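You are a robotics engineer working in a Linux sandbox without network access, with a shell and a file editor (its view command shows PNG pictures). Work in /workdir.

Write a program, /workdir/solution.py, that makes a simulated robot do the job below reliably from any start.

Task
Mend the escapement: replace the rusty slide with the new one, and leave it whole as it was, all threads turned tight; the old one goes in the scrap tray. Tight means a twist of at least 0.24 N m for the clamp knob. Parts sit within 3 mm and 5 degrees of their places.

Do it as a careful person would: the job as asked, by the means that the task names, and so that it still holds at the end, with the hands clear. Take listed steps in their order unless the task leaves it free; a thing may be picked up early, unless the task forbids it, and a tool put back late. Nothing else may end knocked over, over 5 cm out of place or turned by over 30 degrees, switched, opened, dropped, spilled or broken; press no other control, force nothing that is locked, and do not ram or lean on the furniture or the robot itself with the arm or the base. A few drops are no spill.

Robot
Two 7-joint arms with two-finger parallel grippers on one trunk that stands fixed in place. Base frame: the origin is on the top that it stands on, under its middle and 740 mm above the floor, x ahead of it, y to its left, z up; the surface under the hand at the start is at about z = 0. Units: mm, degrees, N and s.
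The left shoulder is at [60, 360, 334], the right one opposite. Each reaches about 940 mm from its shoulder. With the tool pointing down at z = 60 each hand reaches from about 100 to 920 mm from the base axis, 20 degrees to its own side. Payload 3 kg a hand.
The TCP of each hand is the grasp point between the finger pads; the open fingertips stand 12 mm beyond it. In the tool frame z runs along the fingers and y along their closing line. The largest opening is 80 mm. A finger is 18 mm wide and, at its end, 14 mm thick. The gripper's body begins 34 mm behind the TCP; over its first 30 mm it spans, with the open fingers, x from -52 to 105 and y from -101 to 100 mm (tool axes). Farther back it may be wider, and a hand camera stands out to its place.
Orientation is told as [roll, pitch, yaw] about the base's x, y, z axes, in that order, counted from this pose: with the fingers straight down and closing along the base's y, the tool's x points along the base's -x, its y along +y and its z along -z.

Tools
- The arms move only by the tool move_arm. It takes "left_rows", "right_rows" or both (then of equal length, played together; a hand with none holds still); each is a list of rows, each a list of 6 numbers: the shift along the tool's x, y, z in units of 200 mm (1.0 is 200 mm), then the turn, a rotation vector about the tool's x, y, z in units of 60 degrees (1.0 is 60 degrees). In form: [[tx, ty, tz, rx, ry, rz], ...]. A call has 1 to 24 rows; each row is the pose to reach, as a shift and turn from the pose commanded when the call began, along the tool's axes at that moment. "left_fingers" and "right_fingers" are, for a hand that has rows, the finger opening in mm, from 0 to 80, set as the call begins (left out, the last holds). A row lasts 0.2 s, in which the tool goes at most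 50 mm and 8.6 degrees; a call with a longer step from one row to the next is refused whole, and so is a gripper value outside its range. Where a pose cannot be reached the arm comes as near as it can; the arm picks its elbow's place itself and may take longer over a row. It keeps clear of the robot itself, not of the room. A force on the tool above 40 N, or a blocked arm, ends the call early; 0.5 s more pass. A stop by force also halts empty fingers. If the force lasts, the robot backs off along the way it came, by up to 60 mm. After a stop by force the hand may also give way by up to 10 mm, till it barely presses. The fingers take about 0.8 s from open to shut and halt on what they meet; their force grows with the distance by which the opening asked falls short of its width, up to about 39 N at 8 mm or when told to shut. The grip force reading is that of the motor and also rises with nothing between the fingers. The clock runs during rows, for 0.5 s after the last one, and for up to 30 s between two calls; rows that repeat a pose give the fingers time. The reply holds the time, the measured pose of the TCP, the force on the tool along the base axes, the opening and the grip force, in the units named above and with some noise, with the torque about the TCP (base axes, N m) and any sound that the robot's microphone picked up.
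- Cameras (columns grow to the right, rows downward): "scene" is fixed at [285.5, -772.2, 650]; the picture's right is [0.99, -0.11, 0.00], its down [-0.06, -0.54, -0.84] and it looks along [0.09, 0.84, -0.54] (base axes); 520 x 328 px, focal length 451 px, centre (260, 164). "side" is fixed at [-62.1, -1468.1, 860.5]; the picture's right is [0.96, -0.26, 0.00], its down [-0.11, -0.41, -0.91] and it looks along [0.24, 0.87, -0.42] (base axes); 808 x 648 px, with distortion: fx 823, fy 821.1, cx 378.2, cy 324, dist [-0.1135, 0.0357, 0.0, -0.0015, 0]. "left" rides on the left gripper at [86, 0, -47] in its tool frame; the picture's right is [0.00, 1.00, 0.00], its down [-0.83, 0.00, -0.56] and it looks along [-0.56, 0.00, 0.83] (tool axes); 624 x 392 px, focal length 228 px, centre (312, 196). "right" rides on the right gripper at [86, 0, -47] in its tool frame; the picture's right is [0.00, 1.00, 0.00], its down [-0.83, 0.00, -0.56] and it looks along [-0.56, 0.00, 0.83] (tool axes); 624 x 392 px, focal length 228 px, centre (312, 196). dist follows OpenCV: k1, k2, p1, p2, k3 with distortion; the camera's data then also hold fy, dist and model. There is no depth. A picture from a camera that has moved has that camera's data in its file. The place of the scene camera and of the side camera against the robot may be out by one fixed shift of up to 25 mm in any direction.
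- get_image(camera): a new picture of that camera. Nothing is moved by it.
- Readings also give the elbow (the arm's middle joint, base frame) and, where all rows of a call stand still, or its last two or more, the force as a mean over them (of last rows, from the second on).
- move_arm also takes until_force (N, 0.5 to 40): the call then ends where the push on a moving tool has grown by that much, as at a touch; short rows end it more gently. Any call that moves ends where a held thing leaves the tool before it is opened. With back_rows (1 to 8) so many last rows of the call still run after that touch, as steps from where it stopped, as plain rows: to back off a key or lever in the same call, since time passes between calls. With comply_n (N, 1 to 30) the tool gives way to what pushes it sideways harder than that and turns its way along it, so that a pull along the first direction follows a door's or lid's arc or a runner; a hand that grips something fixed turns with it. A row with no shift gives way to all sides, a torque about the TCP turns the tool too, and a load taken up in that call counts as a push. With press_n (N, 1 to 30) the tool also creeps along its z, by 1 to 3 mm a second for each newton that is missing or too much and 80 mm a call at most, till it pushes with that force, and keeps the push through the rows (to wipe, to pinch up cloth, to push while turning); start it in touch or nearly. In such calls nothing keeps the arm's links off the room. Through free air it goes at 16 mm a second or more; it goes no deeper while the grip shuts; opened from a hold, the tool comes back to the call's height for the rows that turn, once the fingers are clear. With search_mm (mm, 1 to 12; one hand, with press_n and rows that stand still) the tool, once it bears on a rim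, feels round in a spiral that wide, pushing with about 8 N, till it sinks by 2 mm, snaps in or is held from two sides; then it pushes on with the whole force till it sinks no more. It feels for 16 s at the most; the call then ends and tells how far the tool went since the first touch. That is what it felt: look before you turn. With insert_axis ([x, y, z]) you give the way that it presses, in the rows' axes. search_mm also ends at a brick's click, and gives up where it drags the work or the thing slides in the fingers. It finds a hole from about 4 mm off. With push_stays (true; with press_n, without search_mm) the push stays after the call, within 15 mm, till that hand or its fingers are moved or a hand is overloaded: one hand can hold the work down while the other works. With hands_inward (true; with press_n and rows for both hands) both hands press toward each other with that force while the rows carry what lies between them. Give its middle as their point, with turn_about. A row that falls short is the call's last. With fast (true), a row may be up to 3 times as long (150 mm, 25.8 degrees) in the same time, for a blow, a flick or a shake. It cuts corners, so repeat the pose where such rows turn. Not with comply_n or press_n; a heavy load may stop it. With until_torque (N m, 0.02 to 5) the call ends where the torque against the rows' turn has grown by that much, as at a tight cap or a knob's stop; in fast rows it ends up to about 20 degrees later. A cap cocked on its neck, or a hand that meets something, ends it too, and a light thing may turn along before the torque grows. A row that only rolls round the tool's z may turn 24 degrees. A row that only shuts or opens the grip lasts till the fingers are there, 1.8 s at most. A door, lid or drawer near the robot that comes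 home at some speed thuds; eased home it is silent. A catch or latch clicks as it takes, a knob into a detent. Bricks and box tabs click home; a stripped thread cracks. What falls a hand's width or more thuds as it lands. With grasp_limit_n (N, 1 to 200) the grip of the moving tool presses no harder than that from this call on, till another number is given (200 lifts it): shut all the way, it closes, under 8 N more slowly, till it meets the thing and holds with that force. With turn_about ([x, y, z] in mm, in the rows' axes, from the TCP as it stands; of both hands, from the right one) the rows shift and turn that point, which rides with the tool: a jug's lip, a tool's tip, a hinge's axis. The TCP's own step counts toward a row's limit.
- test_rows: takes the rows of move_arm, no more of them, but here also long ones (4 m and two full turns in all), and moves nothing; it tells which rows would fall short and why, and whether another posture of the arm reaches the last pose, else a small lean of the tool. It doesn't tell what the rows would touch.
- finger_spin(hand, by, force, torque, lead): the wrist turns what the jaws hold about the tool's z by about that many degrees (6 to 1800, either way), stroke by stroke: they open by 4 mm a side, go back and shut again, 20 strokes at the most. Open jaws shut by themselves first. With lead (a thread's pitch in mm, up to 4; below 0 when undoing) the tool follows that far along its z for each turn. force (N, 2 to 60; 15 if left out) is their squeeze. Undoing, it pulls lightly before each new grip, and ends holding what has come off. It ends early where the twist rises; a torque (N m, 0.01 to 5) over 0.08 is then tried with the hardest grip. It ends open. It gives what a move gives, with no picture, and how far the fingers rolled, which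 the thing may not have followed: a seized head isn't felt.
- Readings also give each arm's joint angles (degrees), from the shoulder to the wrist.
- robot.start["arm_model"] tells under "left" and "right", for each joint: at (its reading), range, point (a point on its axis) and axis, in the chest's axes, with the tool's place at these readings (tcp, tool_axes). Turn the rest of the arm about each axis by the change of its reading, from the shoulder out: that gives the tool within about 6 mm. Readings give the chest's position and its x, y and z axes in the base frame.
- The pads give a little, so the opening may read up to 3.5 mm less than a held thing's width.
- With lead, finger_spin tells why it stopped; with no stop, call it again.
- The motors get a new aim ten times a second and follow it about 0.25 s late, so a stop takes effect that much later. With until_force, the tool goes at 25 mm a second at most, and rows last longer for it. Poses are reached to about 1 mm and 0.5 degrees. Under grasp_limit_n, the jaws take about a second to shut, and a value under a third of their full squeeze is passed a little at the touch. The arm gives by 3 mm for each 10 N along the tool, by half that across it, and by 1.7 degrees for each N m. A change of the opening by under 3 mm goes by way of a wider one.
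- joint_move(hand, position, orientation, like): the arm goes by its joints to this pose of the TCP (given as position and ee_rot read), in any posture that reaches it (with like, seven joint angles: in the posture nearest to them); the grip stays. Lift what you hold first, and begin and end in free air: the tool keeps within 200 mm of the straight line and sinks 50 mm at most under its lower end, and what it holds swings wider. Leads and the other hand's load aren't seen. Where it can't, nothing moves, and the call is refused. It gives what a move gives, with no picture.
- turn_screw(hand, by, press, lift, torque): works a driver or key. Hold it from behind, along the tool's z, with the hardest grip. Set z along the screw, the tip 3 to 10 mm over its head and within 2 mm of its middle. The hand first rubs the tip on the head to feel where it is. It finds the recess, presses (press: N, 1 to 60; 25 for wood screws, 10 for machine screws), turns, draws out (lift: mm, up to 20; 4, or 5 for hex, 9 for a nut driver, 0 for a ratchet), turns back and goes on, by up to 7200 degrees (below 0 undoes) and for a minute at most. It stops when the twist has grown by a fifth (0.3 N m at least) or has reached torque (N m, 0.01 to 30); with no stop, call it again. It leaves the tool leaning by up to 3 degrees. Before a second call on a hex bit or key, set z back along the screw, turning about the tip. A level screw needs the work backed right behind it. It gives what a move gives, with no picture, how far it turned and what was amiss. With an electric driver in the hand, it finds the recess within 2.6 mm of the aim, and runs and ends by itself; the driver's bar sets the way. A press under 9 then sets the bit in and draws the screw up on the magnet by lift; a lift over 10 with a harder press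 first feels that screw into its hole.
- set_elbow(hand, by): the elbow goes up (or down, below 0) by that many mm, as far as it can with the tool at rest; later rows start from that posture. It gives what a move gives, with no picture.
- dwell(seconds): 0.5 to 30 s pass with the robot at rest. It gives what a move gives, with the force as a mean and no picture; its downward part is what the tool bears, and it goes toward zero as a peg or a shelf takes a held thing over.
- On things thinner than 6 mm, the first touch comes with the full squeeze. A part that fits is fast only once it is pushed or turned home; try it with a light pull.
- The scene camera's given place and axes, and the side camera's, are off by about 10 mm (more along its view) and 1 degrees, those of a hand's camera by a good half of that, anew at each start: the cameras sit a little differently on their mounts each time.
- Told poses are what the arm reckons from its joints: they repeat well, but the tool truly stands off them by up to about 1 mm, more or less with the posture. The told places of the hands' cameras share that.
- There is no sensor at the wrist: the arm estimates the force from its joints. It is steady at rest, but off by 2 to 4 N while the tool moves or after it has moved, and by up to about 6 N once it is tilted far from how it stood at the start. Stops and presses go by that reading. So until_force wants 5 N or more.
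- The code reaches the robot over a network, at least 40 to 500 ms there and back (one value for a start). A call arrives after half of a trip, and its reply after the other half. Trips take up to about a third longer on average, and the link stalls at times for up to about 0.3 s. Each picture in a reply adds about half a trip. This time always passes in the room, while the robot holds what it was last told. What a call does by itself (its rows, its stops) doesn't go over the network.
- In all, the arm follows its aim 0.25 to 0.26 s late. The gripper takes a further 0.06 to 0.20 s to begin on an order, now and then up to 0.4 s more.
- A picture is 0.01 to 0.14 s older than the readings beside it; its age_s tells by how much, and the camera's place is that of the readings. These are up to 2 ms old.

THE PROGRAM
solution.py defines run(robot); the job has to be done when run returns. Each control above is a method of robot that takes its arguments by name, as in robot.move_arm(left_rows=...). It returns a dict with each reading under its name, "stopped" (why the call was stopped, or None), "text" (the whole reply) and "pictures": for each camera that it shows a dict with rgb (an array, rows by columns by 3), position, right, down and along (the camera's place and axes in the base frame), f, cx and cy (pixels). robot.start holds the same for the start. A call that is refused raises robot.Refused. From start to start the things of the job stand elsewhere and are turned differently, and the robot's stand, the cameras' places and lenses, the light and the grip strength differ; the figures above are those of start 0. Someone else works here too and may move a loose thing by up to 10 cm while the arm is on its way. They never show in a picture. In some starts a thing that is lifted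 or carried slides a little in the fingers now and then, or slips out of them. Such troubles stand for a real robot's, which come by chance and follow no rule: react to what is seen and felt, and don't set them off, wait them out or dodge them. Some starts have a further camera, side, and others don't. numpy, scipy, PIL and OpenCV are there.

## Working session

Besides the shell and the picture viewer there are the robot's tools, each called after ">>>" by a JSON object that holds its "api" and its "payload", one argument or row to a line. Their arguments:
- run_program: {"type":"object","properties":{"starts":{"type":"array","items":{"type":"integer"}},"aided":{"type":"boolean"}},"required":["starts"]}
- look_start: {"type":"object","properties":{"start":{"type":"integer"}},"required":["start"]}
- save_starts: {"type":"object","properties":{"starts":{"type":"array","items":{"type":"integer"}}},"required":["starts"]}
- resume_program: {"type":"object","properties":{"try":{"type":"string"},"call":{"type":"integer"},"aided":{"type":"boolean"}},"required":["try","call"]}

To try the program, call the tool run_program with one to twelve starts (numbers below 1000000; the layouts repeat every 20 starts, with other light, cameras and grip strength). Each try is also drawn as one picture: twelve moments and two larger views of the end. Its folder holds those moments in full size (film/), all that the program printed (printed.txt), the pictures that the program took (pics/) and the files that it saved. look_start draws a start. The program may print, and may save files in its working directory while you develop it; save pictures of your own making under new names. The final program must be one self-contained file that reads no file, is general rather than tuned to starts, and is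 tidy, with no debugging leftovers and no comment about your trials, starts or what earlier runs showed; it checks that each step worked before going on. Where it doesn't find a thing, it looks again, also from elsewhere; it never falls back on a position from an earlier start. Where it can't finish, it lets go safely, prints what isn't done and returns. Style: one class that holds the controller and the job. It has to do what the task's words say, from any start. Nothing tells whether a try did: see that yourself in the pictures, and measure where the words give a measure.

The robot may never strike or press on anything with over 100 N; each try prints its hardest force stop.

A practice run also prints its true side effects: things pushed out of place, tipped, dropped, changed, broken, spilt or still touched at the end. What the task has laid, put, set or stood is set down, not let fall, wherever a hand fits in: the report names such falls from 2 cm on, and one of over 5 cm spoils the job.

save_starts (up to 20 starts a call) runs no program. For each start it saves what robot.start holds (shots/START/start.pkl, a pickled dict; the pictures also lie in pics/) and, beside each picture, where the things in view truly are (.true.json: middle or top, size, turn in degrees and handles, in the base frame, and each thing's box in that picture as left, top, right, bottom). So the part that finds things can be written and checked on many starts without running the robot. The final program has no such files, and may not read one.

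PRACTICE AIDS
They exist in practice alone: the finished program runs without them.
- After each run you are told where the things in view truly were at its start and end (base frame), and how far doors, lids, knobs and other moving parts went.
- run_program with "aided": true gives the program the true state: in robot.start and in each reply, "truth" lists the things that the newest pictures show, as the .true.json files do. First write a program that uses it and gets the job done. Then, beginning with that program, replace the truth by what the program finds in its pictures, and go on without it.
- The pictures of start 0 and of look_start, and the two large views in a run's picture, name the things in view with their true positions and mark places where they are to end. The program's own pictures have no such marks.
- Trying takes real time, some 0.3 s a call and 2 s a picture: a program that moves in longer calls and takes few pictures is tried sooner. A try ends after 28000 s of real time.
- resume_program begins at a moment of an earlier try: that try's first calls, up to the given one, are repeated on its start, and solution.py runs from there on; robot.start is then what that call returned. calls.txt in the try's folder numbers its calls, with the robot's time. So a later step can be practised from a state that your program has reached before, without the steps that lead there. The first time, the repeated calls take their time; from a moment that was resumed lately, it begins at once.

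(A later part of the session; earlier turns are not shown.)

```bash
cd /workdir && sed -n 1,460p dev/job.py
```

```text
"""Mend the escapement: exchange its rusty slide for the new one.

Lengths are in mm, angles in degrees, and poses are 4 x 4 matrices in the base frame.
A part's frame lies in the middle of its underside, with x along its length. The seat
frame lies on the table under the escapement's stud, with x away from the cylinder.
"""

from dataclasses import dataclass
from types import SimpleNamespace

import cv2
import numpy as np
from numpy.linalg import inv, norm
from scipy import ndimage
from scipy.optimize import least_squares
from scipy.spatial.transform import Rotation


def frame(x=0.0, y=0.0, z=0.0, yaw=0.0):
    """A level pose."""
    c, s = np.cos(np.radians(yaw)), np.sin(np.radians(yaw))
    return np.array([[c, -s, 0, x], [s, c, 0, y], [0, 0, 1, z], [0, 0, 0, 1.0]])


def motion(step):
    """The pose given by a shift and a rotation vector."""
    pose = np.eye(4)
    pose[:3, :3] = cv2.Rodrigues(np.radians(np.array(step[3:], float)))[0]
    pose[:3, 3] = step[:3]
    return pose


def step_between(start, end):
    """The shift and rotation vector from one pose to another, in the axes of the first."""
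    change = inv(start) @ end
    return np.r_[change[:3, 3], Rotation.from_matrix(change[:3, :3]).as_rotvec(degrees=True)]


def raised(pose, height):
    return frame(z=height) @ pose


def placed(pose, points):
    return np.asarray(points, float) @ pose[:3, :3].T + pose[:3, 3]


def heading(pose):
    return np.degrees(np.arctan2(-pose[0, 1], pose[1, 1]))


def wrapped(angle):
    return (angle + 180) % 360 - 180


def prism(outline, *levels):
    """The corners of a convex solid: an outline repeated at each (height, scale)."""
    return np.array([(x * scale, y * scale, z) for z, scale in levels for x, y in outline])


def rectangle(length, width):
    return [(x * length / 2, y * width / 2) for x in (-1, 1) for y in (-1, 1)]


def ring(angles, radii):
    return np.c_[np.cos(np.radians(angles)) * radii, np.sin(np.radians(angles)) * radii]


def roof(x0, x1, y0, y1, z):
    """Points that cover the top of a block."""
    return np.array([(x, y, z) for x in np.linspace(x0, x1, int((x1 - x0) / 8) + 2)
                     for y in np.linspace(y0, y1, int((y1 - y0) / 8) + 2)])


@dataclass(frozen=True, eq=False)
class Part:
    name: str
    size: tuple         # length, width, height
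    solids: dict        # for each of its colours, the convex pieces that have it
    seat: float = 0.0   # height of its underside in the escapement
    grip: float = 0.0   # height of the TCP over its underside


LOBES = np.r_[-30:31:10, 150:211:10]
BAR = [prism(rectangle(76, 24), (0, 1), (20, 1))]
KNOB = Part('clamp knob', (36, 36, 30), {
    'red': [prism(ring(LOBES + turn, 17.5 + 1.5 * np.cos(np.radians(6 * LOBES))),
                  (17.5, 1), (26.6, 1), (30, 0.82)) for turn in (30, 90, 150)],
    'brass': [prism(ring(np.r_[0:360:20], 9), (0, 1), (17.5, 1))]}, seat=72.5, grip=22)
COVER = Part('cover plate', (116, 42, 10),
             {'blue': [prism(rectangle(116, 42), (0, 1), (10, 1))]}, seat=63, grip=14)
OLD_SLIDE = Part('rusty slide', (76, 24, 20), {'rust': BAR}, seat=42, grip=22)
NEW_SLIDE = Part('new slide', (76, 24, 20), {'brass': BAR}, seat=42, grip=22)
TRAY = Part('scrap tray', (150, 110, 30),
            {'yellow': [prism(rectangle(150, 100) + rectangle(140, 110), (0, 0.95), (30, 1))]})

TRAY_FLOOR = 4.0
CYLINDER_CAPS = np.array([[-74.6, 0.0, 63.0], [-112.6, 0.0, 63.0]])
STUD_TOP = 86.0
THREAD_START = 80.0
THREAD_PITCH = 1.25
TIGHT = 0.45            # N m; well above the 0.24 that is asked for
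ESCAPEMENT = np.vstack([roof(-155, 87, -62, 62, 14), roof(-60, 60, -28, 28, 76),
                        roof(-19, 19, -19, 19, 103), roof(-140, -60, -18, 18, 66),
                        roof(15, 37, 28, 58, 46), roof(32, 48, -57, -28, 30)])
LEAFLET_SIZE = (200.0, 440.0, 270.0)

HANDS = ('left', 'right')
DOWN = np.diag([-1.0, 1.0, -1.0, 1.0])
HOME = {'left': frame(350, 500, 480) @ DOWN, 'right': frame(430, -520, 380) @ DOWN}
FITTING_TURN = {'left': 0, 'right': 180}    # the hand's yaw on a part that it fits
OVERVIEW = motion([0, 0, 380, 0, 20, 0]) @ DOWN
MARGIN = 10.0
STROKE = 180.0

# How far a fit may move a pose along and about the part's axes; 0 holds it.
LYING = (50, 50, 0, 0, 0, 50)
HELD = (10, 1.5, 10, 1, 10, 1)
WELL_SEEN = 0.6


class EscapementRepair:
    """Takes the escapement apart, swaps the slides and puts it together again.

    A step that goes wrong raises RuntimeError and is tried again from a new look.
    """

    def __init__(self, robot):
        self.robot = robot
        self.state = dict(robot.start)
        self.aim = {hand: self.tcp(hand) for hand in HANDS}
        self.mount = {hand: inv(self.tcp(hand)) @ self.told_pose(robot.start['pictures'][hand])
                      for hand in HANDS}
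        self.camera_error = {hand: np.eye(4) for hand in HANDS}
        self.model = robot.start['arm_model']
        self.shoulder = {hand: np.array(self.model[hand]['point'][0][:2]) for hand in HANDS}
        self.seat = {}
        self.places = {}
        self.leaflet = np.empty((0, 3))
        self.held = None

    # ---------------------------------------------------------------- moving

    def tcp(self, hand):
        pose = frame(*self.state[hand + '_position'])
        pose[:3, :3] = Rotation.from_euler('xyz', self.state[hand + '_ee_rot'], degrees=True).as_matrix()
        return pose @ DOWN

    def rows(self, hand, poses):
        """The rows that lead through these poses, with turns of over 180 degrees kept whole."""
        rows = [np.zeros(6)]
        for pose in poses:
            step = step_between(self.aim[hand], pose)
            if step[3:] @ rows[-1][3:] < 0 and norm(step[3:] - rows[-1][3:]) > 180:
                step[3:] *= 1 - 360 / norm(step[3:])
            rows.append(step)
        return [(step / (200, 200, 200, 60, 60, 60)).tolist() for step in rows[1:]]

    def play(self, hand, poses, fingers=None, **options):
        """Runs the hand through closely spaced poses; tells why it stopped early, if it did."""
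        if fingers is not None:
            options[hand + '_fingers'] = float(fingers)
        for first in range(0, len(poses), 24):
            batch = poses[first:first + 24]
            self.state.update(self.robot.move_arm(**{hand + '_rows': self.rows(hand, batch)}, **options))
            error = step_between(batch[-1], self.tcp(hand))
            lost = self.state['stopped'] or norm(error[:3]) > 5 or norm(error[3:]) > 3
            self.aim[hand] = batch[-1] @ motion(error * (1.0 if lost else 0.4))
            if self.state['stopped']:
                break
        return self.state['stopped']

    def move(self, hand, *goals, stride=45.0, swing=8.0, **options):
        """Goes straight from goal to goal; tells why it stopped early, if it did."""
        poses, here = [], self.aim[hand]
        for goal in goals:
            step = step_between(here, goal)
            count = int(max(norm(step[:3]) / stride, norm(step[3:]) / swing)) + 1
            poses += [here @ motion(step * (i + 1) / count) for i in range(count)]
            here = goal
        return self.play(hand, poses, **options)

    def go(self, hand, *goals, **options):
        """A move through free air, which has to arrive."""
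        stopped = self.move(hand, *goals, goals[-1], **options)
        error = step_between(goals[-1], self.tcp(hand))
        if stopped or norm(error[:3]) > 4 or norm(error[3:]) > 3:
            raise RuntimeError(f'the {hand} hand did not arrive ({stopped or "out of reach"})')

    def feel(self, hand, goal, force=8.0):
        """Creeps toward the goal; tells whether something was touched on the way."""
        return bool(self.move(hand, goal, stride=3.5, until_force=force))

    def set_fingers(self, hand, opening, force=200.0):
        self.play(hand, [self.aim[hand]], fingers=opening, grasp_limit_n=force)

    # ---------------------------------------------------------------- planning

    def polar(self, hand, pose):
        """Distance and bearing from the hand's shoulder."""
        x, y = pose[:2, 3] - self.shoulder[hand]
        return np.hypot(x, y), np.degrees(np.arctan2(y, x))

    def wrist_turn(self, hand, goal):
        """The change of yaw to the goal that suits the last joint, and the room left to that joint."""
        low, high = self.model[hand]['range'][-1]
        sense = np.sign(self.model[hand]['axis'][-1][2])
        sweep = self.polar(hand, goal)[1] - self.polar(hand, self.aim[hand])[1]
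        middle = sweep + sense * ((low + high) / 2 - self.state[hand + '_joint angles'][-1])
        off_middle = wrapped(heading(goal) - heading(self.aim[hand]) - middle)
        return middle + off_middle, (high - low) / 2 - abs(off_middle)

    def obstacles(self, without=None, robot=False):
        """Points on top of all that stands on the table."""
        points = [self.leaflet] + [placed(seat, ESCAPEMENT) for seat in list(self.seat.values())[:1]]
        for part, pose in self.places.items():
            if part is not without:
                length, width, height = part.size
                points.append(placed(pose, roof(-length / 2, length / 2, -width / 2, width / 2, height)))
        if robot:
            column = np.c_[ring(np.r_[0:360:10], 70), np.full(36, 400)]
            points += [column + (x, y, 0) for x, y in (*self.shoulder.values(), (0, 0))]
        return np.vstack(points)

    def clearance(self, hand, pose, obstacles, opening=80.0, loaded=False):
        """The gap between the obstacles and the hand, with all that is above it."""
        near = obstacles[norm(obstacles[:, :2] - pose[:2, 3], axis=1) < 240]
        if not len(near):
            return 100.0
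        x, y, z = placed(inv(pose), near).T
        boxes = [(-10, 10, opening / 2 + 15, 12), (-15, 15, opening / 2 + 45, -14),
                 (-52, 40, 101, -34), (0, 105, 45, -32)] + [(-60, 60, 22, 25)] * loaded
        gaps = [np.maximum([np.maximum(x0 - x, x - x1), abs(y) - half, z - z1], 0) for x0, x1, half, z1 in boxes]
        wrist = pose[:2, 3] - 60 * ring([self.polar(hand, pose)[1]], 1)[0]
        gaps.append(np.maximum([norm(near[:, :2] - wrist, axis=1) - 85, 0 * z, z + 140], 0))
        return norm(gaps, axis=1).min()

    def route(self, hand, goal):
        """Way points up, round the shoulder at the lowest free height, and down to the goal."""
        here = self.aim[hand]
        turn = self.wrist_turn(hand, goal)[0]
        tilt = step_between(frame(yaw=turn) @ here, goal) * (0, 0, 0, 1, 1, 1)
        ends = np.array([self.polar(hand, here), self.polar(hand, goal)])
        count = min(int(max(norm((goal - here)[:2, 3]) / 40, abs(turn) / 15)) + 1, 20)
        way = []
        for share in np.linspace(0, 1, count + 1):
            radius, bearing = ends[0] + share * (ends[1] - ends[0])
            pose = frame(yaw=share * turn) @ here @ motion(share * tilt)
            pose[:3, 3] = (*(self.shoulder[hand] + ring([bearing], radius)[0]), 0)
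            way.append(pose)
        obstacles = self.obstacles(self.held and self.held.part)
        height = max(here[2, 3], goal[2, 3])
        while height < 330 and any(self.clearance(hand, raised(pose, height), obstacles, loaded=bool(self.held))
                                   < MARGIN for pose in way):
            height += 10
        way = [raised(pose, height) for pose in way]
        return [way[0], *way, way[-1], goal]

    def reaches(self, hand, goal):
        reply = self.robot.test_rows(**{hand + '_rows': self.rows(hand, self.route(hand, goal)[1:])})
        return 'fall short' not in reply['text']

    def comfort(self, hand, goal, obstacles, opening, loaded=False):
        """How well the hand can stand at the goal; below zero it can't."""
        radius = self.polar(hand, goal)[0]
        return min(self.clearance(hand, goal, obstacles, opening, loaded) - MARGIN,
                   self.wrist_turn(hand, goal)[1] - 5, radius - 295, (820 - radius) / 5, 30)

    def travel(self, hand, goal, **options):
        self.go(hand, *self.route(hand, goal), stride=35.0 if self.held else 48.0, **options)

    def make_room_for(self, hand):
        other = HANDS[hand == 'left']
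        if norm((self.aim[other] - HOME[other])[:3, 3]) > 20:
            self.travel(other, HOME[other])

    # ---------------------------------------------------------------- seeing

    @staticmethod
    def told_pose(picture):
        pose = frame(*picture['position'])
        pose[:3, :3] = Rotation.from_matrix(np.c_[picture['right'], picture['down'], picture['along']]).as_matrix()
        return pose

    def look(self, hand):
        """A new picture from the hand's camera, with a mask and a strength for each colour."""
        picture = self.robot.get_image(camera=hand)['pictures'][hand]
        r, g, b = cv2.split(cv2.GaussianBlur(np.asarray(picture['rgb'], np.float32), (0, 0), 0.7) + 6)
        glare = np.maximum(np.minimum(r, g) - max(200, np.percentile(g, 80) + 25), 0)
        r, b = r / np.median(r / g), b / np.median(b / g)
        u, v = np.log(r / g), np.log(b / g)
        colours = {
            'blue': ((v - u > 0.45) & (v > 0.18), b - r),
            'red': ((u > 0.62) & (v > -0.42), r - g),
            'rust': ((u > 0.22) & (u < 0.8) & (v < -0.12) & (u + 0.7 * v > 0), r - 1.3 * g + 0.3 * b),
            'brass': (((v < -0.33) & (u > 0.02) & (u + 0.7 * v < 0)) | (glare > 10),
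                      np.maximum((r + g) / 2 - b, 0) + 2 * glare),
            'yellow': ((v < -1.0) & (u < 0.5), g - b)}
        return SimpleNamespace(hand=hand, told=self.told_pose(picture), focal=picture['f'], grey=g,
                               centre=np.array([picture['cx'], picture['cy']]) - 0.5, colours=colours, blobs={})

    def camera(self, view):
        return view.told @ self.camera_error[view.hand]

    def project(self, view, points):
        camera = self.camera(view)
        local = (points - camera[:3, 3]) @ camera[:3, :3]
        return local[:, :2] / np.maximum(local[:, 2:], 5) * view.focal + view.centre

    def back_project(self, view, pixels, height):
        camera = self.camera(view)
        rays = np.c_[(pixels - view.centre) / view.focal, np.ones(len(pixels))] @ camera[:3, :3].T
        return camera[:3, 3] + rays * ((height - camera[2, 3]) / np.minimum(rays[:, 2], -0.05))[:, None]

    def sample(self, view, image, points):
        return ndimage.map_coordinates(image, self.project(view, points).T[::-1], order=1, mode='nearest')

    @staticmethod
    def blobs(view, colour):
        """The outer edge of each patch of a colour, to a fraction of a pixel."""
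        if colour not in view.blobs:
            mask, strength = view.colours[colour]
            mask = cv2.morphologyEx(mask.astype(np.uint8), cv2.MORPH_CLOSE, np.ones((3, 3), np.uint8))
            across = np.linspace(-2.5, 2.5, 11)
            view.blobs[colour] = []
            for contour in cv2.findContours(mask, cv2.RETR_EXTERNAL, cv2.CHAIN_APPROX_NONE)[0]:
                if cv2.contourArea(contour) < 25:
                    continue
                edge = ndimage.gaussian_filter1d(contour[:, 0].astype(float), 1.5, axis=0, mode='wrap')
                normal = (np.roll(edge, -1, 0) - np.roll(edge, 1, 0))[:, ::-1] * (-1, 1)
                normal /= norm(normal, axis=1, keepdims=True) + 1e-6
                for _ in range(2):
                    line = edge[:, None] + across[:, None] * normal[:, None]
                    level = ndimage.map_coordinates(strength, [line[..., 1], line[..., 0]], order=1, mode='nearest')
                    fall = level[:, :1] - level[:, -1:]
                    inside = np.clip((level - level[:, -1:]) / np.maximum(fall, 1), 0, 1)
                    edge = edge + normal * np.clip((inside.sum(1, keepdims=True) - 5.5) / 2, -1.2, 1.2)
                clear = (fall[:, 0] > 4) & (edge > 2).all(1) & (edge < np.subtract(mask.shape[::-1], 3)).all(1)
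                if clear.sum() > 10:
                    view.blobs[colour].append(edge[clear])
        return view.blobs[colour]

    def off_outline(self, view, pieces, pose, pixels):
        """How far pixels lie outside the silhouette of a solid; below zero, inside it."""
        distances = []
        for piece in pieces:
            corners = self.project(view, placed(pose, piece))
            corners = corners[cv2.convexHull(corners.astype(np.float32), returnPoints=False)[:, 0]]
            normals = (np.roll(corners, -1, 0) - corners)[:, ::-1] * (1, -1)
            normals /= norm(normals, axis=1, keepdims=True) + 1e-9
            distances.append((pixels @ normals.T - (corners * normals).sum(1)).max(1))
        return np.min(distances, axis=0)

    def support(self, part, view, pose, grain=0.7):
        """The share of the part's outline that the picture bears out."""
        colour, pieces = next(iter(part.solids.items()))
        edges = np.vstack([np.empty((0, 2)), *self.blobs(view, colour)])
        hull = cv2.convexHull(self.project(view, placed(pose, np.vstack(pieces))).astype(np.float32))[:, 0]
        length = abs(np.roll(hull, 1, 0) - hull).max(1).sum()
        return (abs(self.off_outline(view, pieces, pose, edges)) < max(1.3, grain)).sum() / length

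    def fit(self, part, views, guess, freedom, reach=25.0, grain=0.7, calibrate=False):
        """Moves a pose until the part's outline meets the coloured edges within reach (pixels).

        Returns the pose and its support. With calibrate, the camera's place on the hand is fitted too.
        """
        marks = []
        for view in views:
            for colour, pieces in part.solids.items():
                edges = np.vstack([np.empty((0, 2)), *self.blobs(view, colour)])
                marks.append((view, pieces, edges[abs(self.off_outline(view, pieces, guess, edges)) < reach]))
        spread = np.r_[freedom, (8, 8, 8, 0.6, 0.6, 0.6) if calibrate else np.zeros(6)]
        free = spread > 0

        def adopt(values):
            change = np.zeros(12)
            change[free] = values * spread[free]
            if calibrate:
                self.camera_error[views[0].hand] = motion(change[6:])
            return guess @ motion(change[:6])

        def misfit(values, scale):
            pose = adopt(values)
            gaps = np.concatenate([self.off_outline(view, pieces, pose, edges) for view, pieces, edges in marks])
            return np.r_[0.5 * gaps / np.hypot(1, gaps / scale), values]

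        values = np.zeros(free.sum())
        for scale in np.geomspace(reach / 2, grain, 4):
            values = least_squares(misfit, values, args=(scale,), xtol=1e-4, ftol=1e-4, max_nfev=25).x
        pose = adopt(values)
        return pose, np.mean([self.support(part, view, pose, grain) for view in views])

    def spot(self, part, views, height=0.0, freedom=LYING):
        """Searches whole pictures for a part that lies at this height; its pose, or None."""
        view, (length, width, tall) = views[0], part.size
        eye = self.camera(view)[:3, 3]
        best, best_support = None, WELL_SEEN
        for edge in self.blobs(view, next(iter(part.solids))):
            ground = self.back_project(view, edge, height + 0.6 * tall)
            (x, y), sides, yaw = cv2.minAreaRect(ground[:, :2].astype(np.float32))
            if not (0.7 * length < max(sides) < 1.5 * length + tall and 0.6 * width < min(sides) < width + 3 * tall):
                continue
            sight = ground.mean(0) - eye
            on_leaflet = (norm(np.cross(self.leaflet - eye, sight / norm(sight)), axis=1) < 6).any()
            if on_leaflet or not (60 < x < 680 and abs(y) < 560):
                continue
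            yaw += 90 * (sides[0] < sides[1])
            for turn in (0, 20, 40) if part is KNOB else (0,):
                pose, support = self.fit(part, views, frame(x, y, height, yaw + turn), freedom, 15, grain=2.5)
                pose = self.oriented(part, view, pose) if support > best_support else None
                if pose is not None:
                    best, best_support = pose, support
        return best

    def markings(self, part, view, pose):
        """How well a slide's slot, hole and notch show on its top; for it as posed, and turned round."""
        x, y = np.mgrid[-34:35:2, -10:11:2]
        cut = ((abs(x) < 12) & (abs(y) < 5)) | (np.hypot(x + 28, y) < 4) | ((abs(x - 26) < 3) & (y > 7))
        patterns = np.array([cut.ravel(), cut[::-1, ::-1].ravel()]) - cut.mean()
        top = np.c_[x.ravel(), y.ravel(), np.full(x.size, 20)]
        strength, scores = view.colours[next(iter(part.solids))][1], []
        for dx, dy, yaw in np.mgrid[-4:5:2, -4:5:2, -4:5:4].reshape(3, -1).T:
            level = self.sample(view, strength, placed(pose @ frame(dx, dy, 0, yaw), top)).reshape(x.shape)
            faint = (level / np.maximum(level.max(1, keepdims=True), 1)).ravel()
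            scores.append(-patterns @ faint / (norm(patterns[0]) * norm(faint - faint.mean()) + 1e-6))
        return np.max(scores, axis=0)

    def oriented(self, part, view, pose):
        """Of the poses that share an outline, the one that the part has; None if it has none of them."""
        if part is NEW_SLIDE:
            scores = self.markings(part, view, pose)
            return pose @ frame(yaw=180 * scores.argmax()) if scores.max() > 0.45 else None
        period = 60 if part is KNOB else 180
        turn = wrapped(heading(self.places.get(part, pose)) - heading(pose))
        return pose @ frame(yaw=period * round(turn / period))

    def textured_points(self, views):
        """Points in space, from three pictures taken side by side."""
        def window(image):
            return cv2.blur(image, (7, 7))

        details = [cv2.Sobel(np.log(view.grey), cv2.CV_32F, 1, 0, scale=1 / 8) for view in views]
        energy = window(details[0] ** 2) + 1e-4
        corners = views[0].centre + np.array(rectangle(200, 120))
        eye = self.camera(views[0])[2, 3]
        heights = eye - 1 / np.linspace(1 / (eye + 15), 1 / (eye - 230), 100)
        matches = np.ones((len(heights), *energy.shape), np.float32)
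        for match, height in zip(matches, heights):
            plane = self.back_project(views[0], corners, height)
            for view, detail in zip(views[1:], details[1:]):
                warp = cv2.getPerspectiveTransform(np.float32(self.project(view, plane)), np.float32(corners))
                other = cv2.warpPerspective(detail, warp, energy.shape[::-1])
                np.minimum(match, 2 * window(details[0] * other) / (energy + window(other ** 2)), out=match)
        level, best = matches.argmax(0), matches.max(0)
        rival = np.zeros_like(best)
        for index, match in enumerate(matches):
            rival = np.maximum(rival, match * (abs(level - index) > 4))
        sure = (best > 0.6) & (rival < best - 0.2)
        return self.back_project(views[0], np.argwhere(sure)[:, ::-1], heights[level[sure]])

    def map_leaflet(self, views):
```

```bash
cd /workdir && sed -n 460,920p dev/job.py
```

```text
    def map_leaflet(self, views):
        """Finds the leaflet as the largest steep plane and notes the room that it takes."""
        points = self.textured_points(views)
        points = points[(points[:, 2] > 35) & (abs(placed(inv(self.seat['right']), points)[:, 1]) > 70)]
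        if len(points) < 200:
            return
        design, face = np.c_[points[:, :2], np.ones(len(points))], np.zeros(len(points), bool)
        for trio in np.random.default_rng(0).integers(len(points), size=(300, 3)):
            plane = np.linalg.lstsq(design[trio], points[trio, 2], rcond=None)[0]
            on_plane = abs(design @ plane - points[:, 2]) < 4 * np.hypot(1, norm(plane[:2]))
            if 0.8 < norm(plane[:2]) < 8 and on_plane.sum() > face.sum():
                face = on_plane
        if face.sum() < 200:
            return
        plane = np.linalg.lstsq(design[face], points[face, 2], rcond=None)[0]
        slope = norm(plane[:2])
        foot = frame(yaw=np.degrees(np.arctan2(plane[1], plane[0]))) @ frame(-plane[2] / slope)
        depth, width, height = LEAFLET_SIZE
        near_end = np.percentile(placed(inv(foot), points[face])[:, 1], 0.5) - 8
        tent = roof(-4, depth, near_end, near_end + width, 0)
        tent[:, 2] = np.minimum((tent[:, 0] + 8) * slope, height)
        self.leaflet = placed(foot, tent)

    def overview(self, hand, x, y):
        self.make_room_for(hand)
        self.travel(hand, frame(x, y) @ OVERVIEW, fingers=80)
        return self.look(hand)

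    def search(self, part):
        """Looks over the table, from one place after another, for a part that lies on it."""
        stands = [('left', 320, -60), ('left', 420, -200), ('left', 380, 60),
                  ('right', 320, -200), ('right', 500, -350), ('right', 300, 150)]
        stands.sort(key=lambda stand: norm((self.aim[stand[0]] - HOME[stand[0]])[:3, 3]) < 20)
        for stand in stands:
            view = self.overview(*stand)
            pose = self.spot(part, [view])
            if pose is not None:
                self.places[part] = pose
                return
        raise RuntimeError(f'the {part.name} was not found')

    def still_there(self, hand, part):
        """Looks at a part afresh and notes its place; tells whether that is near the last one."""
        view, last = self.look(hand), self.places[part]
        pose, support = self.fit(part, [view], last, LYING)
        pose = self.oriented(part, view, pose) if support > WELL_SEEN else None
        if pose is None:
            pose = self.spot(part, [view])
        if pose is None:
            self.search(part)
            return False
        self.places[part] = pose
        change = step_between(last, self.places[part])
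        return norm(change[:3]) < 8 and norm(change[3:]) < (31 if part is KNOB else 8)

    def calibrate(self, hand, seat):
        """Finds the camera's true place on the hand, and the seat, from views all round the cover."""
        self.make_room_for(hand)
        side = 1 if hand == 'left' else -1
        views = []
        for height, turn in ((190, 90), (125, 90), (125, -85), (125, 0)):
            self.travel(hand, seat @ frame(z=height, yaw=FITTING_TURN[hand] + side * turn) @ DOWN, fingers=80)
            views.append(self.look(hand))
        cover, support = self.fit(COVER, views, raised(seat, COVER.seat), LYING, reach=50, calibrate=True)
        if support < WELL_SEEN:
            raise RuntimeError(f'the {hand} camera could not be calibrated on the cover')
        self.seat[hand] = raised(cover, -COVER.seat)
        return views

    def find_seat(self, views):
        """The seat frame, roughly: from the knob, the cover under it and the caps on the cylinder."""
        freedom = (50, 50, 20, 0, 0, 50)
        knob = self.spot(KNOB, views, KNOB.seat, freedom)
        if knob is None:
            return None
        guess = frame(*knob[:2, 3], knob[2, 3] - KNOB.seat + COVER.seat)
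        cover, support = max((self.fit(COVER, views, guess @ frame(yaw=yaw), freedom, reach=15)
                              for yaw in range(0, 180, 30)), key=lambda fit: fit[1])
        if support < WELL_SEEN:
            return None
        caps = np.vstack([CYLINDER_CAPS + (x, y, -COVER.seat) for x, y in ring(np.r_[0:360:60], 2)])
        cover = max((cover, cover @ frame(yaw=180)), key=lambda end: sum(
            self.sample(view, view.colours['blue'][1], placed(end, caps)).sum() for view in views))
        return frame(*cover[:2, 3], 0, heading(cover))

    def survey(self):
        """Finds the escapement, the leaflet, the tray and the new slide."""
        for x in (320, 260, 400):
            views = [self.overview('right', x, y) for y in (-160, -70, 20)]
            views.insert(0, views.pop(1))
            seat = self.find_seat(views)
            if seat is not None:
                break
        else:
            raise RuntimeError('the escapement was not found')
        self.calibrate('right', seat)
        self.map_leaflet(views)
        for part in (TRAY, NEW_SLIDE):
            for view in views:
                pose = self.spot(part, [view])
                if pose is not None:
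                    self.places[part] = pose
                    break
            else:
                self.search(part)
        self.calibrate('left', self.seat['right'])

    # ---------------------------------------------------------------- handling

    @staticmethod
    def grip(part, turn=0.0):
        """The hand's pose in the frame of a part that it holds."""
        return frame(z=part.grip, yaw=turn) @ DOWN

    @staticmethod
    def opening(part, turn=0.0):
        """An opening that passes the part with room to spare."""
        angle = np.radians(turn if part is not KNOB else 0)
        return min(part.size[1] * abs(np.cos(angle)) + part.size[0] * abs(np.sin(angle)) + 22, 80)

    def close_on(self, hand, part, turn=0.0, force=200.0):
        self.set_fingers(hand, 0, force)
        square = 90 * round(turn / 90) if part is not KNOB else 0
        width = part.size[0 if square % 180 else 1]
        self.held = SimpleNamespace(hand=hand, part=part, width=width, turn=square,
                                    pose=inv(self.grip(part, square)), opening=self.opening(part, square))
        self.feel_hold()

    def feel_hold(self):
        held = self.held
        if not -5 < self.state[held.hand + '_opening'] - held.width < 2.5:
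            self.let_go()
            raise RuntimeError(f'the {held.part.name} is not between the fingers')

    def see_hold(self):
        """Measures how the part sits in the fingers."""
        self.feel_hold()
        held = self.held
        view = self.look(held.hand)
        tool = view.told @ inv(self.mount[held.hand])
        freedom = np.array(HELD, float)
        if held.turn % 180:
            freedom = freedom[[1, 0, 2, 4, 3, 5]]
        if held.part is KNOB:
            freedom[5] = 20
        best, best_support = None, WELL_SEEN
        for shift, pitch in ((0, 0), (10, 0), (-10, 0), (0, 15), (0, -15)):
            guess = tool @ motion([shift, 0, 0, 0, pitch, 0]) @ held.pose
            pose, support = self.fit(held.part, [view], guess, freedom)
            if support > best_support:
                best, best_support = pose, support
            if best_support > 0.8:
                break
        if best is None:
            raise RuntimeError(f'the {held.part.name} is not seen in the fingers')
        held.pose = inv(tool) @ best

    def let_go(self):
        held, self.held = self.held, None
        self.set_fingers(held.hand, held.opening)

    def rise(self, hand, height):
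        self.go(hand, raised(self.aim[hand], max(height - self.aim[hand][2, 3], 0)), stride=20.0)

    def choose_grip(self, part, wanted):
        """A hand and a turn that can take the part: one of the wanted ones if possible."""
        obstacles = self.obstacles(part, robot=True)
        turns = (0, 180, 90, 270, 25, -25, 155, 205) if part.size[0] < 80 else (0, 180, 15, -15, 165, 195)
        spare = [(hand, turn) for turn in turns for hand in HANDS]
        for options in (wanted, spare[:4], spare[4:8], spare[8:]):
            goals = {(hand, turn): self.places[part] @ self.grip(part, turn) for hand, turn in options}
            ease = {(hand, turn): self.comfort(hand, goal, obstacles, self.opening(part, turn))
                    for (hand, turn), goal in goals.items()}
            for hand, turn in sorted((option for option in options if ease[option] >= 0), key=lambda o: -ease[o]):
                self.make_room_for(hand)
                if self.reaches(hand, goals[hand, turn]):
                    return hand, turn
        raise RuntimeError(f'no hand can get at the {part.name}')

    def pick_up(self, part, wanted):
        """Takes a loose part, looking at it twice on the way down; returns the hand and turn used."""
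        if part not in self.places:
            self.search(part)
        for _ in range(5):
            hand, turn = self.choose_grip(part, wanted)
            grip = self.grip(part, turn)
            just_above = part.size[2] + 20 - part.grip
            self.travel(hand, raised(self.places[part] @ grip, 85), fingers=self.opening(part, turn))
            if not self.still_there(hand, part):
                continue
            self.go(hand, raised(self.places[part] @ grip, just_above), stride=25.0)
            if not self.still_there(hand, part):
                continue
            self.go(hand, raised(self.places[part] @ grip, just_above - 3))
            if self.feel(hand, self.places[part] @ grip, force=10):
                self.rise(hand, self.aim[hand][2, 3] + 40)
                continue
            self.close_on(hand, part, turn)
            self.rise(hand, self.aim[hand][2, 3] + 20)
            self.feel_hold()
            return hand, turn
        raise RuntimeError(f'the {part.name} could not be taken up')

    def put_down(self, place):
        """Sets the held part down by touch and notes where it lies."""
        hand, part = self.held.hand, self.held.part
        self.see_hold()
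        goal = place @ inv(self.held.pose)
        self.go(hand, raised(goal, 8), stride=25.0)
        if not self.feel(hand, raised(goal, -10), force=7):
            raise RuntimeError(f'nothing was felt under the {part.name}')
        self.feel_hold()
        self.let_go()
        self.places[part] = place
        self.rise(hand, place[2, 3] + 90)

    def carry_over(self, options):
        """Brings the held part over the first of these places that the hand can reach; returns it."""
        hand = self.held.hand
        for place in options[:12]:
            goal = place @ inv(self.held.pose)
            if self.reaches(hand, goal):
                self.travel(hand, raised(goal, 45))
                return place
        raise RuntimeError(f'there is no place in reach for the {self.held.part.name}')

    def set_aside(self):
        """Lays the held part on a free spot from which the left hand can take it to the escapement."""
        hand, part = self.held.hand, self.held.part
        obstacles = self.obstacles(part, robot=True)
        others = [pose[:2, 3] for other, pose in self.places.items() if other is not part]
        options = []
        for x in range(180, 541, 30):
            for y in range(-330, 61, 30):
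                if any(norm(other - (x, y)) < 110 for other in others):
                    continue
                for yaw in range(0, 360, 45):
                    place = frame(x, y, 0, heading(self.seat['left']) + yaw)
                    goal = place @ inv(self.held.pose)
                    ease = min(self.comfort(hand, goal, obstacles, self.held.opening, loaded=True),
                               self.comfort('left', place @ self.grip(part), obstacles, self.opening(part)))
                    way = norm((goal - self.aim[hand])[:2, 3]) + norm((place - self.seat['left'])[:2, 3])
                    if ease >= 0:
                        options.append((way + abs(self.wrist_turn(hand, goal)[0]) / 2 - 8 * ease, place))
        options.sort(key=lambda option: option[0])
        self.put_down(self.carry_over([place for _, place in options]))

    def lift_off(self, hand, part):
        """Grips a part in the escapement and draws it straight up."""
        grip = raised(self.seat[hand], part.seat) @ self.grip(part, FITTING_TURN[hand])
        self.make_room_for(hand)
        self.travel(hand, raised(grip, 110 - grip[2, 3]), fingers=self.opening(part))
        self.go(hand, raised(grip, 20), stride=20.0)
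        if self.feel(hand, grip, force=10):
            raise RuntimeError(f'the fingers were stopped on their way to the {part.name}')
        if part is COVER:
            cover, support = self.fit(COVER, [self.look(hand)], raised(self.seat[hand], COVER.seat), LYING)
            if support > WELL_SEEN:
                self.seat[hand] = raised(cover, -COVER.seat)
        self.close_on(hand, part, FITTING_TURN[hand])
        if self.move(hand, raised(self.aim[hand], STUD_TOP + 10 - part.seat), stride=5.0, until_force=20):
            self.feel_hold()
            raise RuntimeError(f'the {part.name} does not come off')
        self.feel_hold()

    def fetch(self, part, hands):
        """Takes a part in a grip in which it can be fitted, by way of a free spot if need be."""
        wanted = [(hand, FITTING_TURN[hand]) for hand in hands]
        if part is KNOB:
            wanted = [('left', turn) for turn in range(0, 360, 60)]
        while self.pick_up(part, wanted) not in wanted:
            self.set_aside()

    def insert(self, depth):
        """Lowers the held part over the stud until its underside is down at this height."""
        hand, part = self.held.hand, self.held.part
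        self.travel(hand, raised(self.seat[hand], STUD_TOP + 14) @ self.grip(part, FITTING_TURN[hand]))
        for dx, dy in [(0, 0), (0, 0), *ring(np.r_[0:360:90], 1.0), *ring(np.r_[45:360:90], 1.8)]:
            self.see_hold()
            hold = self.held.pose
            if part is KNOB:
                hold = hold @ frame(yaw=-heading(DOWN @ hold))
            goal = self.seat[hand] @ frame(dx, dy) @ inv(hold)
            for gap in (9, 6, 3):
                self.go(hand, raised(goal, STUD_TOP + gap))
            self.feel(hand, raised(goal, depth - 6))
            self.feel_hold()
            if (self.tcp(hand) @ hold)[2, 3] < depth + 2.5:
                return
            self.go(hand, raised(goal, STUD_TOP + 14), stride=8.0)
        raise RuntimeError(f'the {part.name} does not go in')

    def check_seated(self, hand, part):
        view, seat = self.look(hand), raised(self.seat[hand], part.seat)
        pose, support = self.fit(part, [view], seat, (5, 5, 5, 2, 2, 20))
        error = step_between(seat, pose)
        if support < 0.4 or norm(error[:3]) > 2.8 or norm(error[3:5 if part is KNOB else 6]) > 4:
            raise RuntimeError(f'the {part.name} is not seen in its place')

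    # ---------------------------------------------------------------- the knob

    def roll(self, angle, lead=0.0, swing=23.0, **options):
        """Turns the left hand clockwise, going down by the lead for each full turn."""
        start, count = self.aim['left'], int(abs(angle) / swing) + 1
        shares = np.linspace(0, angle, count + 1)[1:]
        stopped = self.play('left', [start @ frame(z=lead * turn / 360, yaw=turn) for turn in shares], **options)
        return stopped

    def over_stud(self, height, turn):
        return self.seat['left'] @ frame(z=height) @ self.grip(KNOB, turn)

    def knob_is_free(self):
        """Tries the held knob with a light pull, and leaves it lifted if it comes."""
        start = self.aim['left']
        if not self.feel('left', raised(start, 14), force=8):
            return True
        self.feel_hold()
        self.move('left', start)
        return False

    def see_knob(self):
        """The pose of the knob on the stud."""
        view = self.look('left')
        fits = [self.fit(KNOB, [view], self.seat['left'] @ frame(z=KNOB.seat + 3, yaw=yaw), (2, 2, 10, 0, 0, 30))
                for yaw in (-20, 0, 20)]
        pose, support = max(fits, key=lambda fit: fit[1])
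        if support < WELL_SEEN:
            raise RuntimeError('the clamp knob is not seen on the stud')
        return pose

    def take_off_knob(self):
        self.make_room_for('left')
        self.travel('left', self.over_stud(103, 0), fingers=self.opening(KNOB))
        knob = self.see_knob()
        height, lobes = knob[2, 3], wrapped(heading(knob) - heading(self.seat['left']))
        first = lobes - 60 * round((lobes + STROKE / 2 + 20) / 60)
        self.go('left', self.over_stud(103, first), swing=23.0)
        if self.feel('left', self.over_stud(height, first), force=10):
            raise RuntimeError('the fingers were stopped on their way to the clamp knob')
        for _ in range(24):
            self.close_on('left', KNOB)
            self.roll(-STROKE, THREAD_PITCH)
            height += THREAD_PITCH * STROKE / 360
            if self.knob_is_free():
                self.feel_hold()
                self.set_aside()
                return
            self.let_go()
            self.roll(STROKE)
            self.go('left', self.over_stud(height, first))
        raise RuntimeError('the clamp knob does not come off')

    def screw_on_knob(self):
        self.fetch(KNOB, ['left'])
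        self.insert(THREAD_START)
        height, first = THREAD_START, STROKE / 2 - 20
        self.move('left', raised(self.aim['left'], -1))
        stopped = self.roll(STROKE / 2, THREAD_PITCH)
        for _ in range(24):
            self.let_go()
            self.roll(-wrapped(first - heading(inv(self.seat['left']) @ self.aim['left']) - 120) - 120)
            height = self.see_knob()[2, 3]
            self.go('left', self.over_stud(height, first))
            if stopped:
                self.close_on('left', KNOB)
                stopped = self.roll(70, THREAD_PITCH, swing=3.0, until_torque=TIGHT)
                if stopped:
                    self.let_go()
                    self.rise('left', 130)
                    return
            else:
                self.close_on('left', KNOB, force=20)
                stopped = self.roll(STROKE, THREAD_PITCH, until_torque=0.2)
        raise RuntimeError('the clamp knob does not come tight')

    # ---------------------------------------------------------------- the job

    def take_off_cover(self):
        self.lift_off('left', COVER)
        self.set_aside()

    def tray_places(self):
        """Places for the held slide inside the tray, the easiest first."""
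        hand, obstacles = self.held.hand, self.obstacles(TRAY, robot=True)
        outline = [(x, y, 0) for x, y in rectangle(76, 24) + rectangle(20, self.held.opening + 30)]
        options = []
        for x in range(-30, 31, 15):
            for y in (-8, 0, 8):
                for yaw in range(0, 360, 30):
                    inside = frame(x, y, TRAY_FLOOR, yaw)
                    room = (np.array(TRAY.size[:2]) / 2 - 6 - abs(placed(inside, outline)[:, :2])).min()
                    place = self.places[TRAY] @ inside
                    goal = place @ inv(self.held.pose)
                    ease = self.comfort(hand, goal, obstacles, self.held.opening)
                    if room > 3:
                        options.append((ease + room - abs(self.wrist_turn(hand, goal)[0]) / 20, place))
        options.sort(key=lambda option: -option[0])
        return [place for _, place in options]

    def scrap_old_slide(self):
        self.lift_off('right', OLD_SLIDE)
        place = self.carry_over(self.tray_places())
        self.put_down(place)

    def fit_new_slide(self):
        self.fetch(NEW_SLIDE, ['right', 'left'])
        self.fit_in()

    def fit_cover(self):
        self.fetch(COVER, ['left'])
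        self.fit_in()

    def fit_in(self):
        hand, part = self.held.hand, self.held.part
        self.insert(part.seat)
        self.let_go()
        del self.places[part]
        self.rise(hand, 130)
        self.check_seated(hand, part)

    def run(self):
        steps = [self.survey, self.take_off_knob, self.take_off_cover, self.scrap_old_slide,
                 self.fit_new_slide, self.fit_cover, self.screw_on_knob]
        for step in steps:
            step()
        self.go('left', self.over_stud(110, 0), swing=23.0)
        for part in (COVER, KNOB):
            self.check_seated('left', part)
        self.rise('left', 300)
        print('The escapement is mended.')


def run(robot):
    EscapementRepair(robot).run()
```

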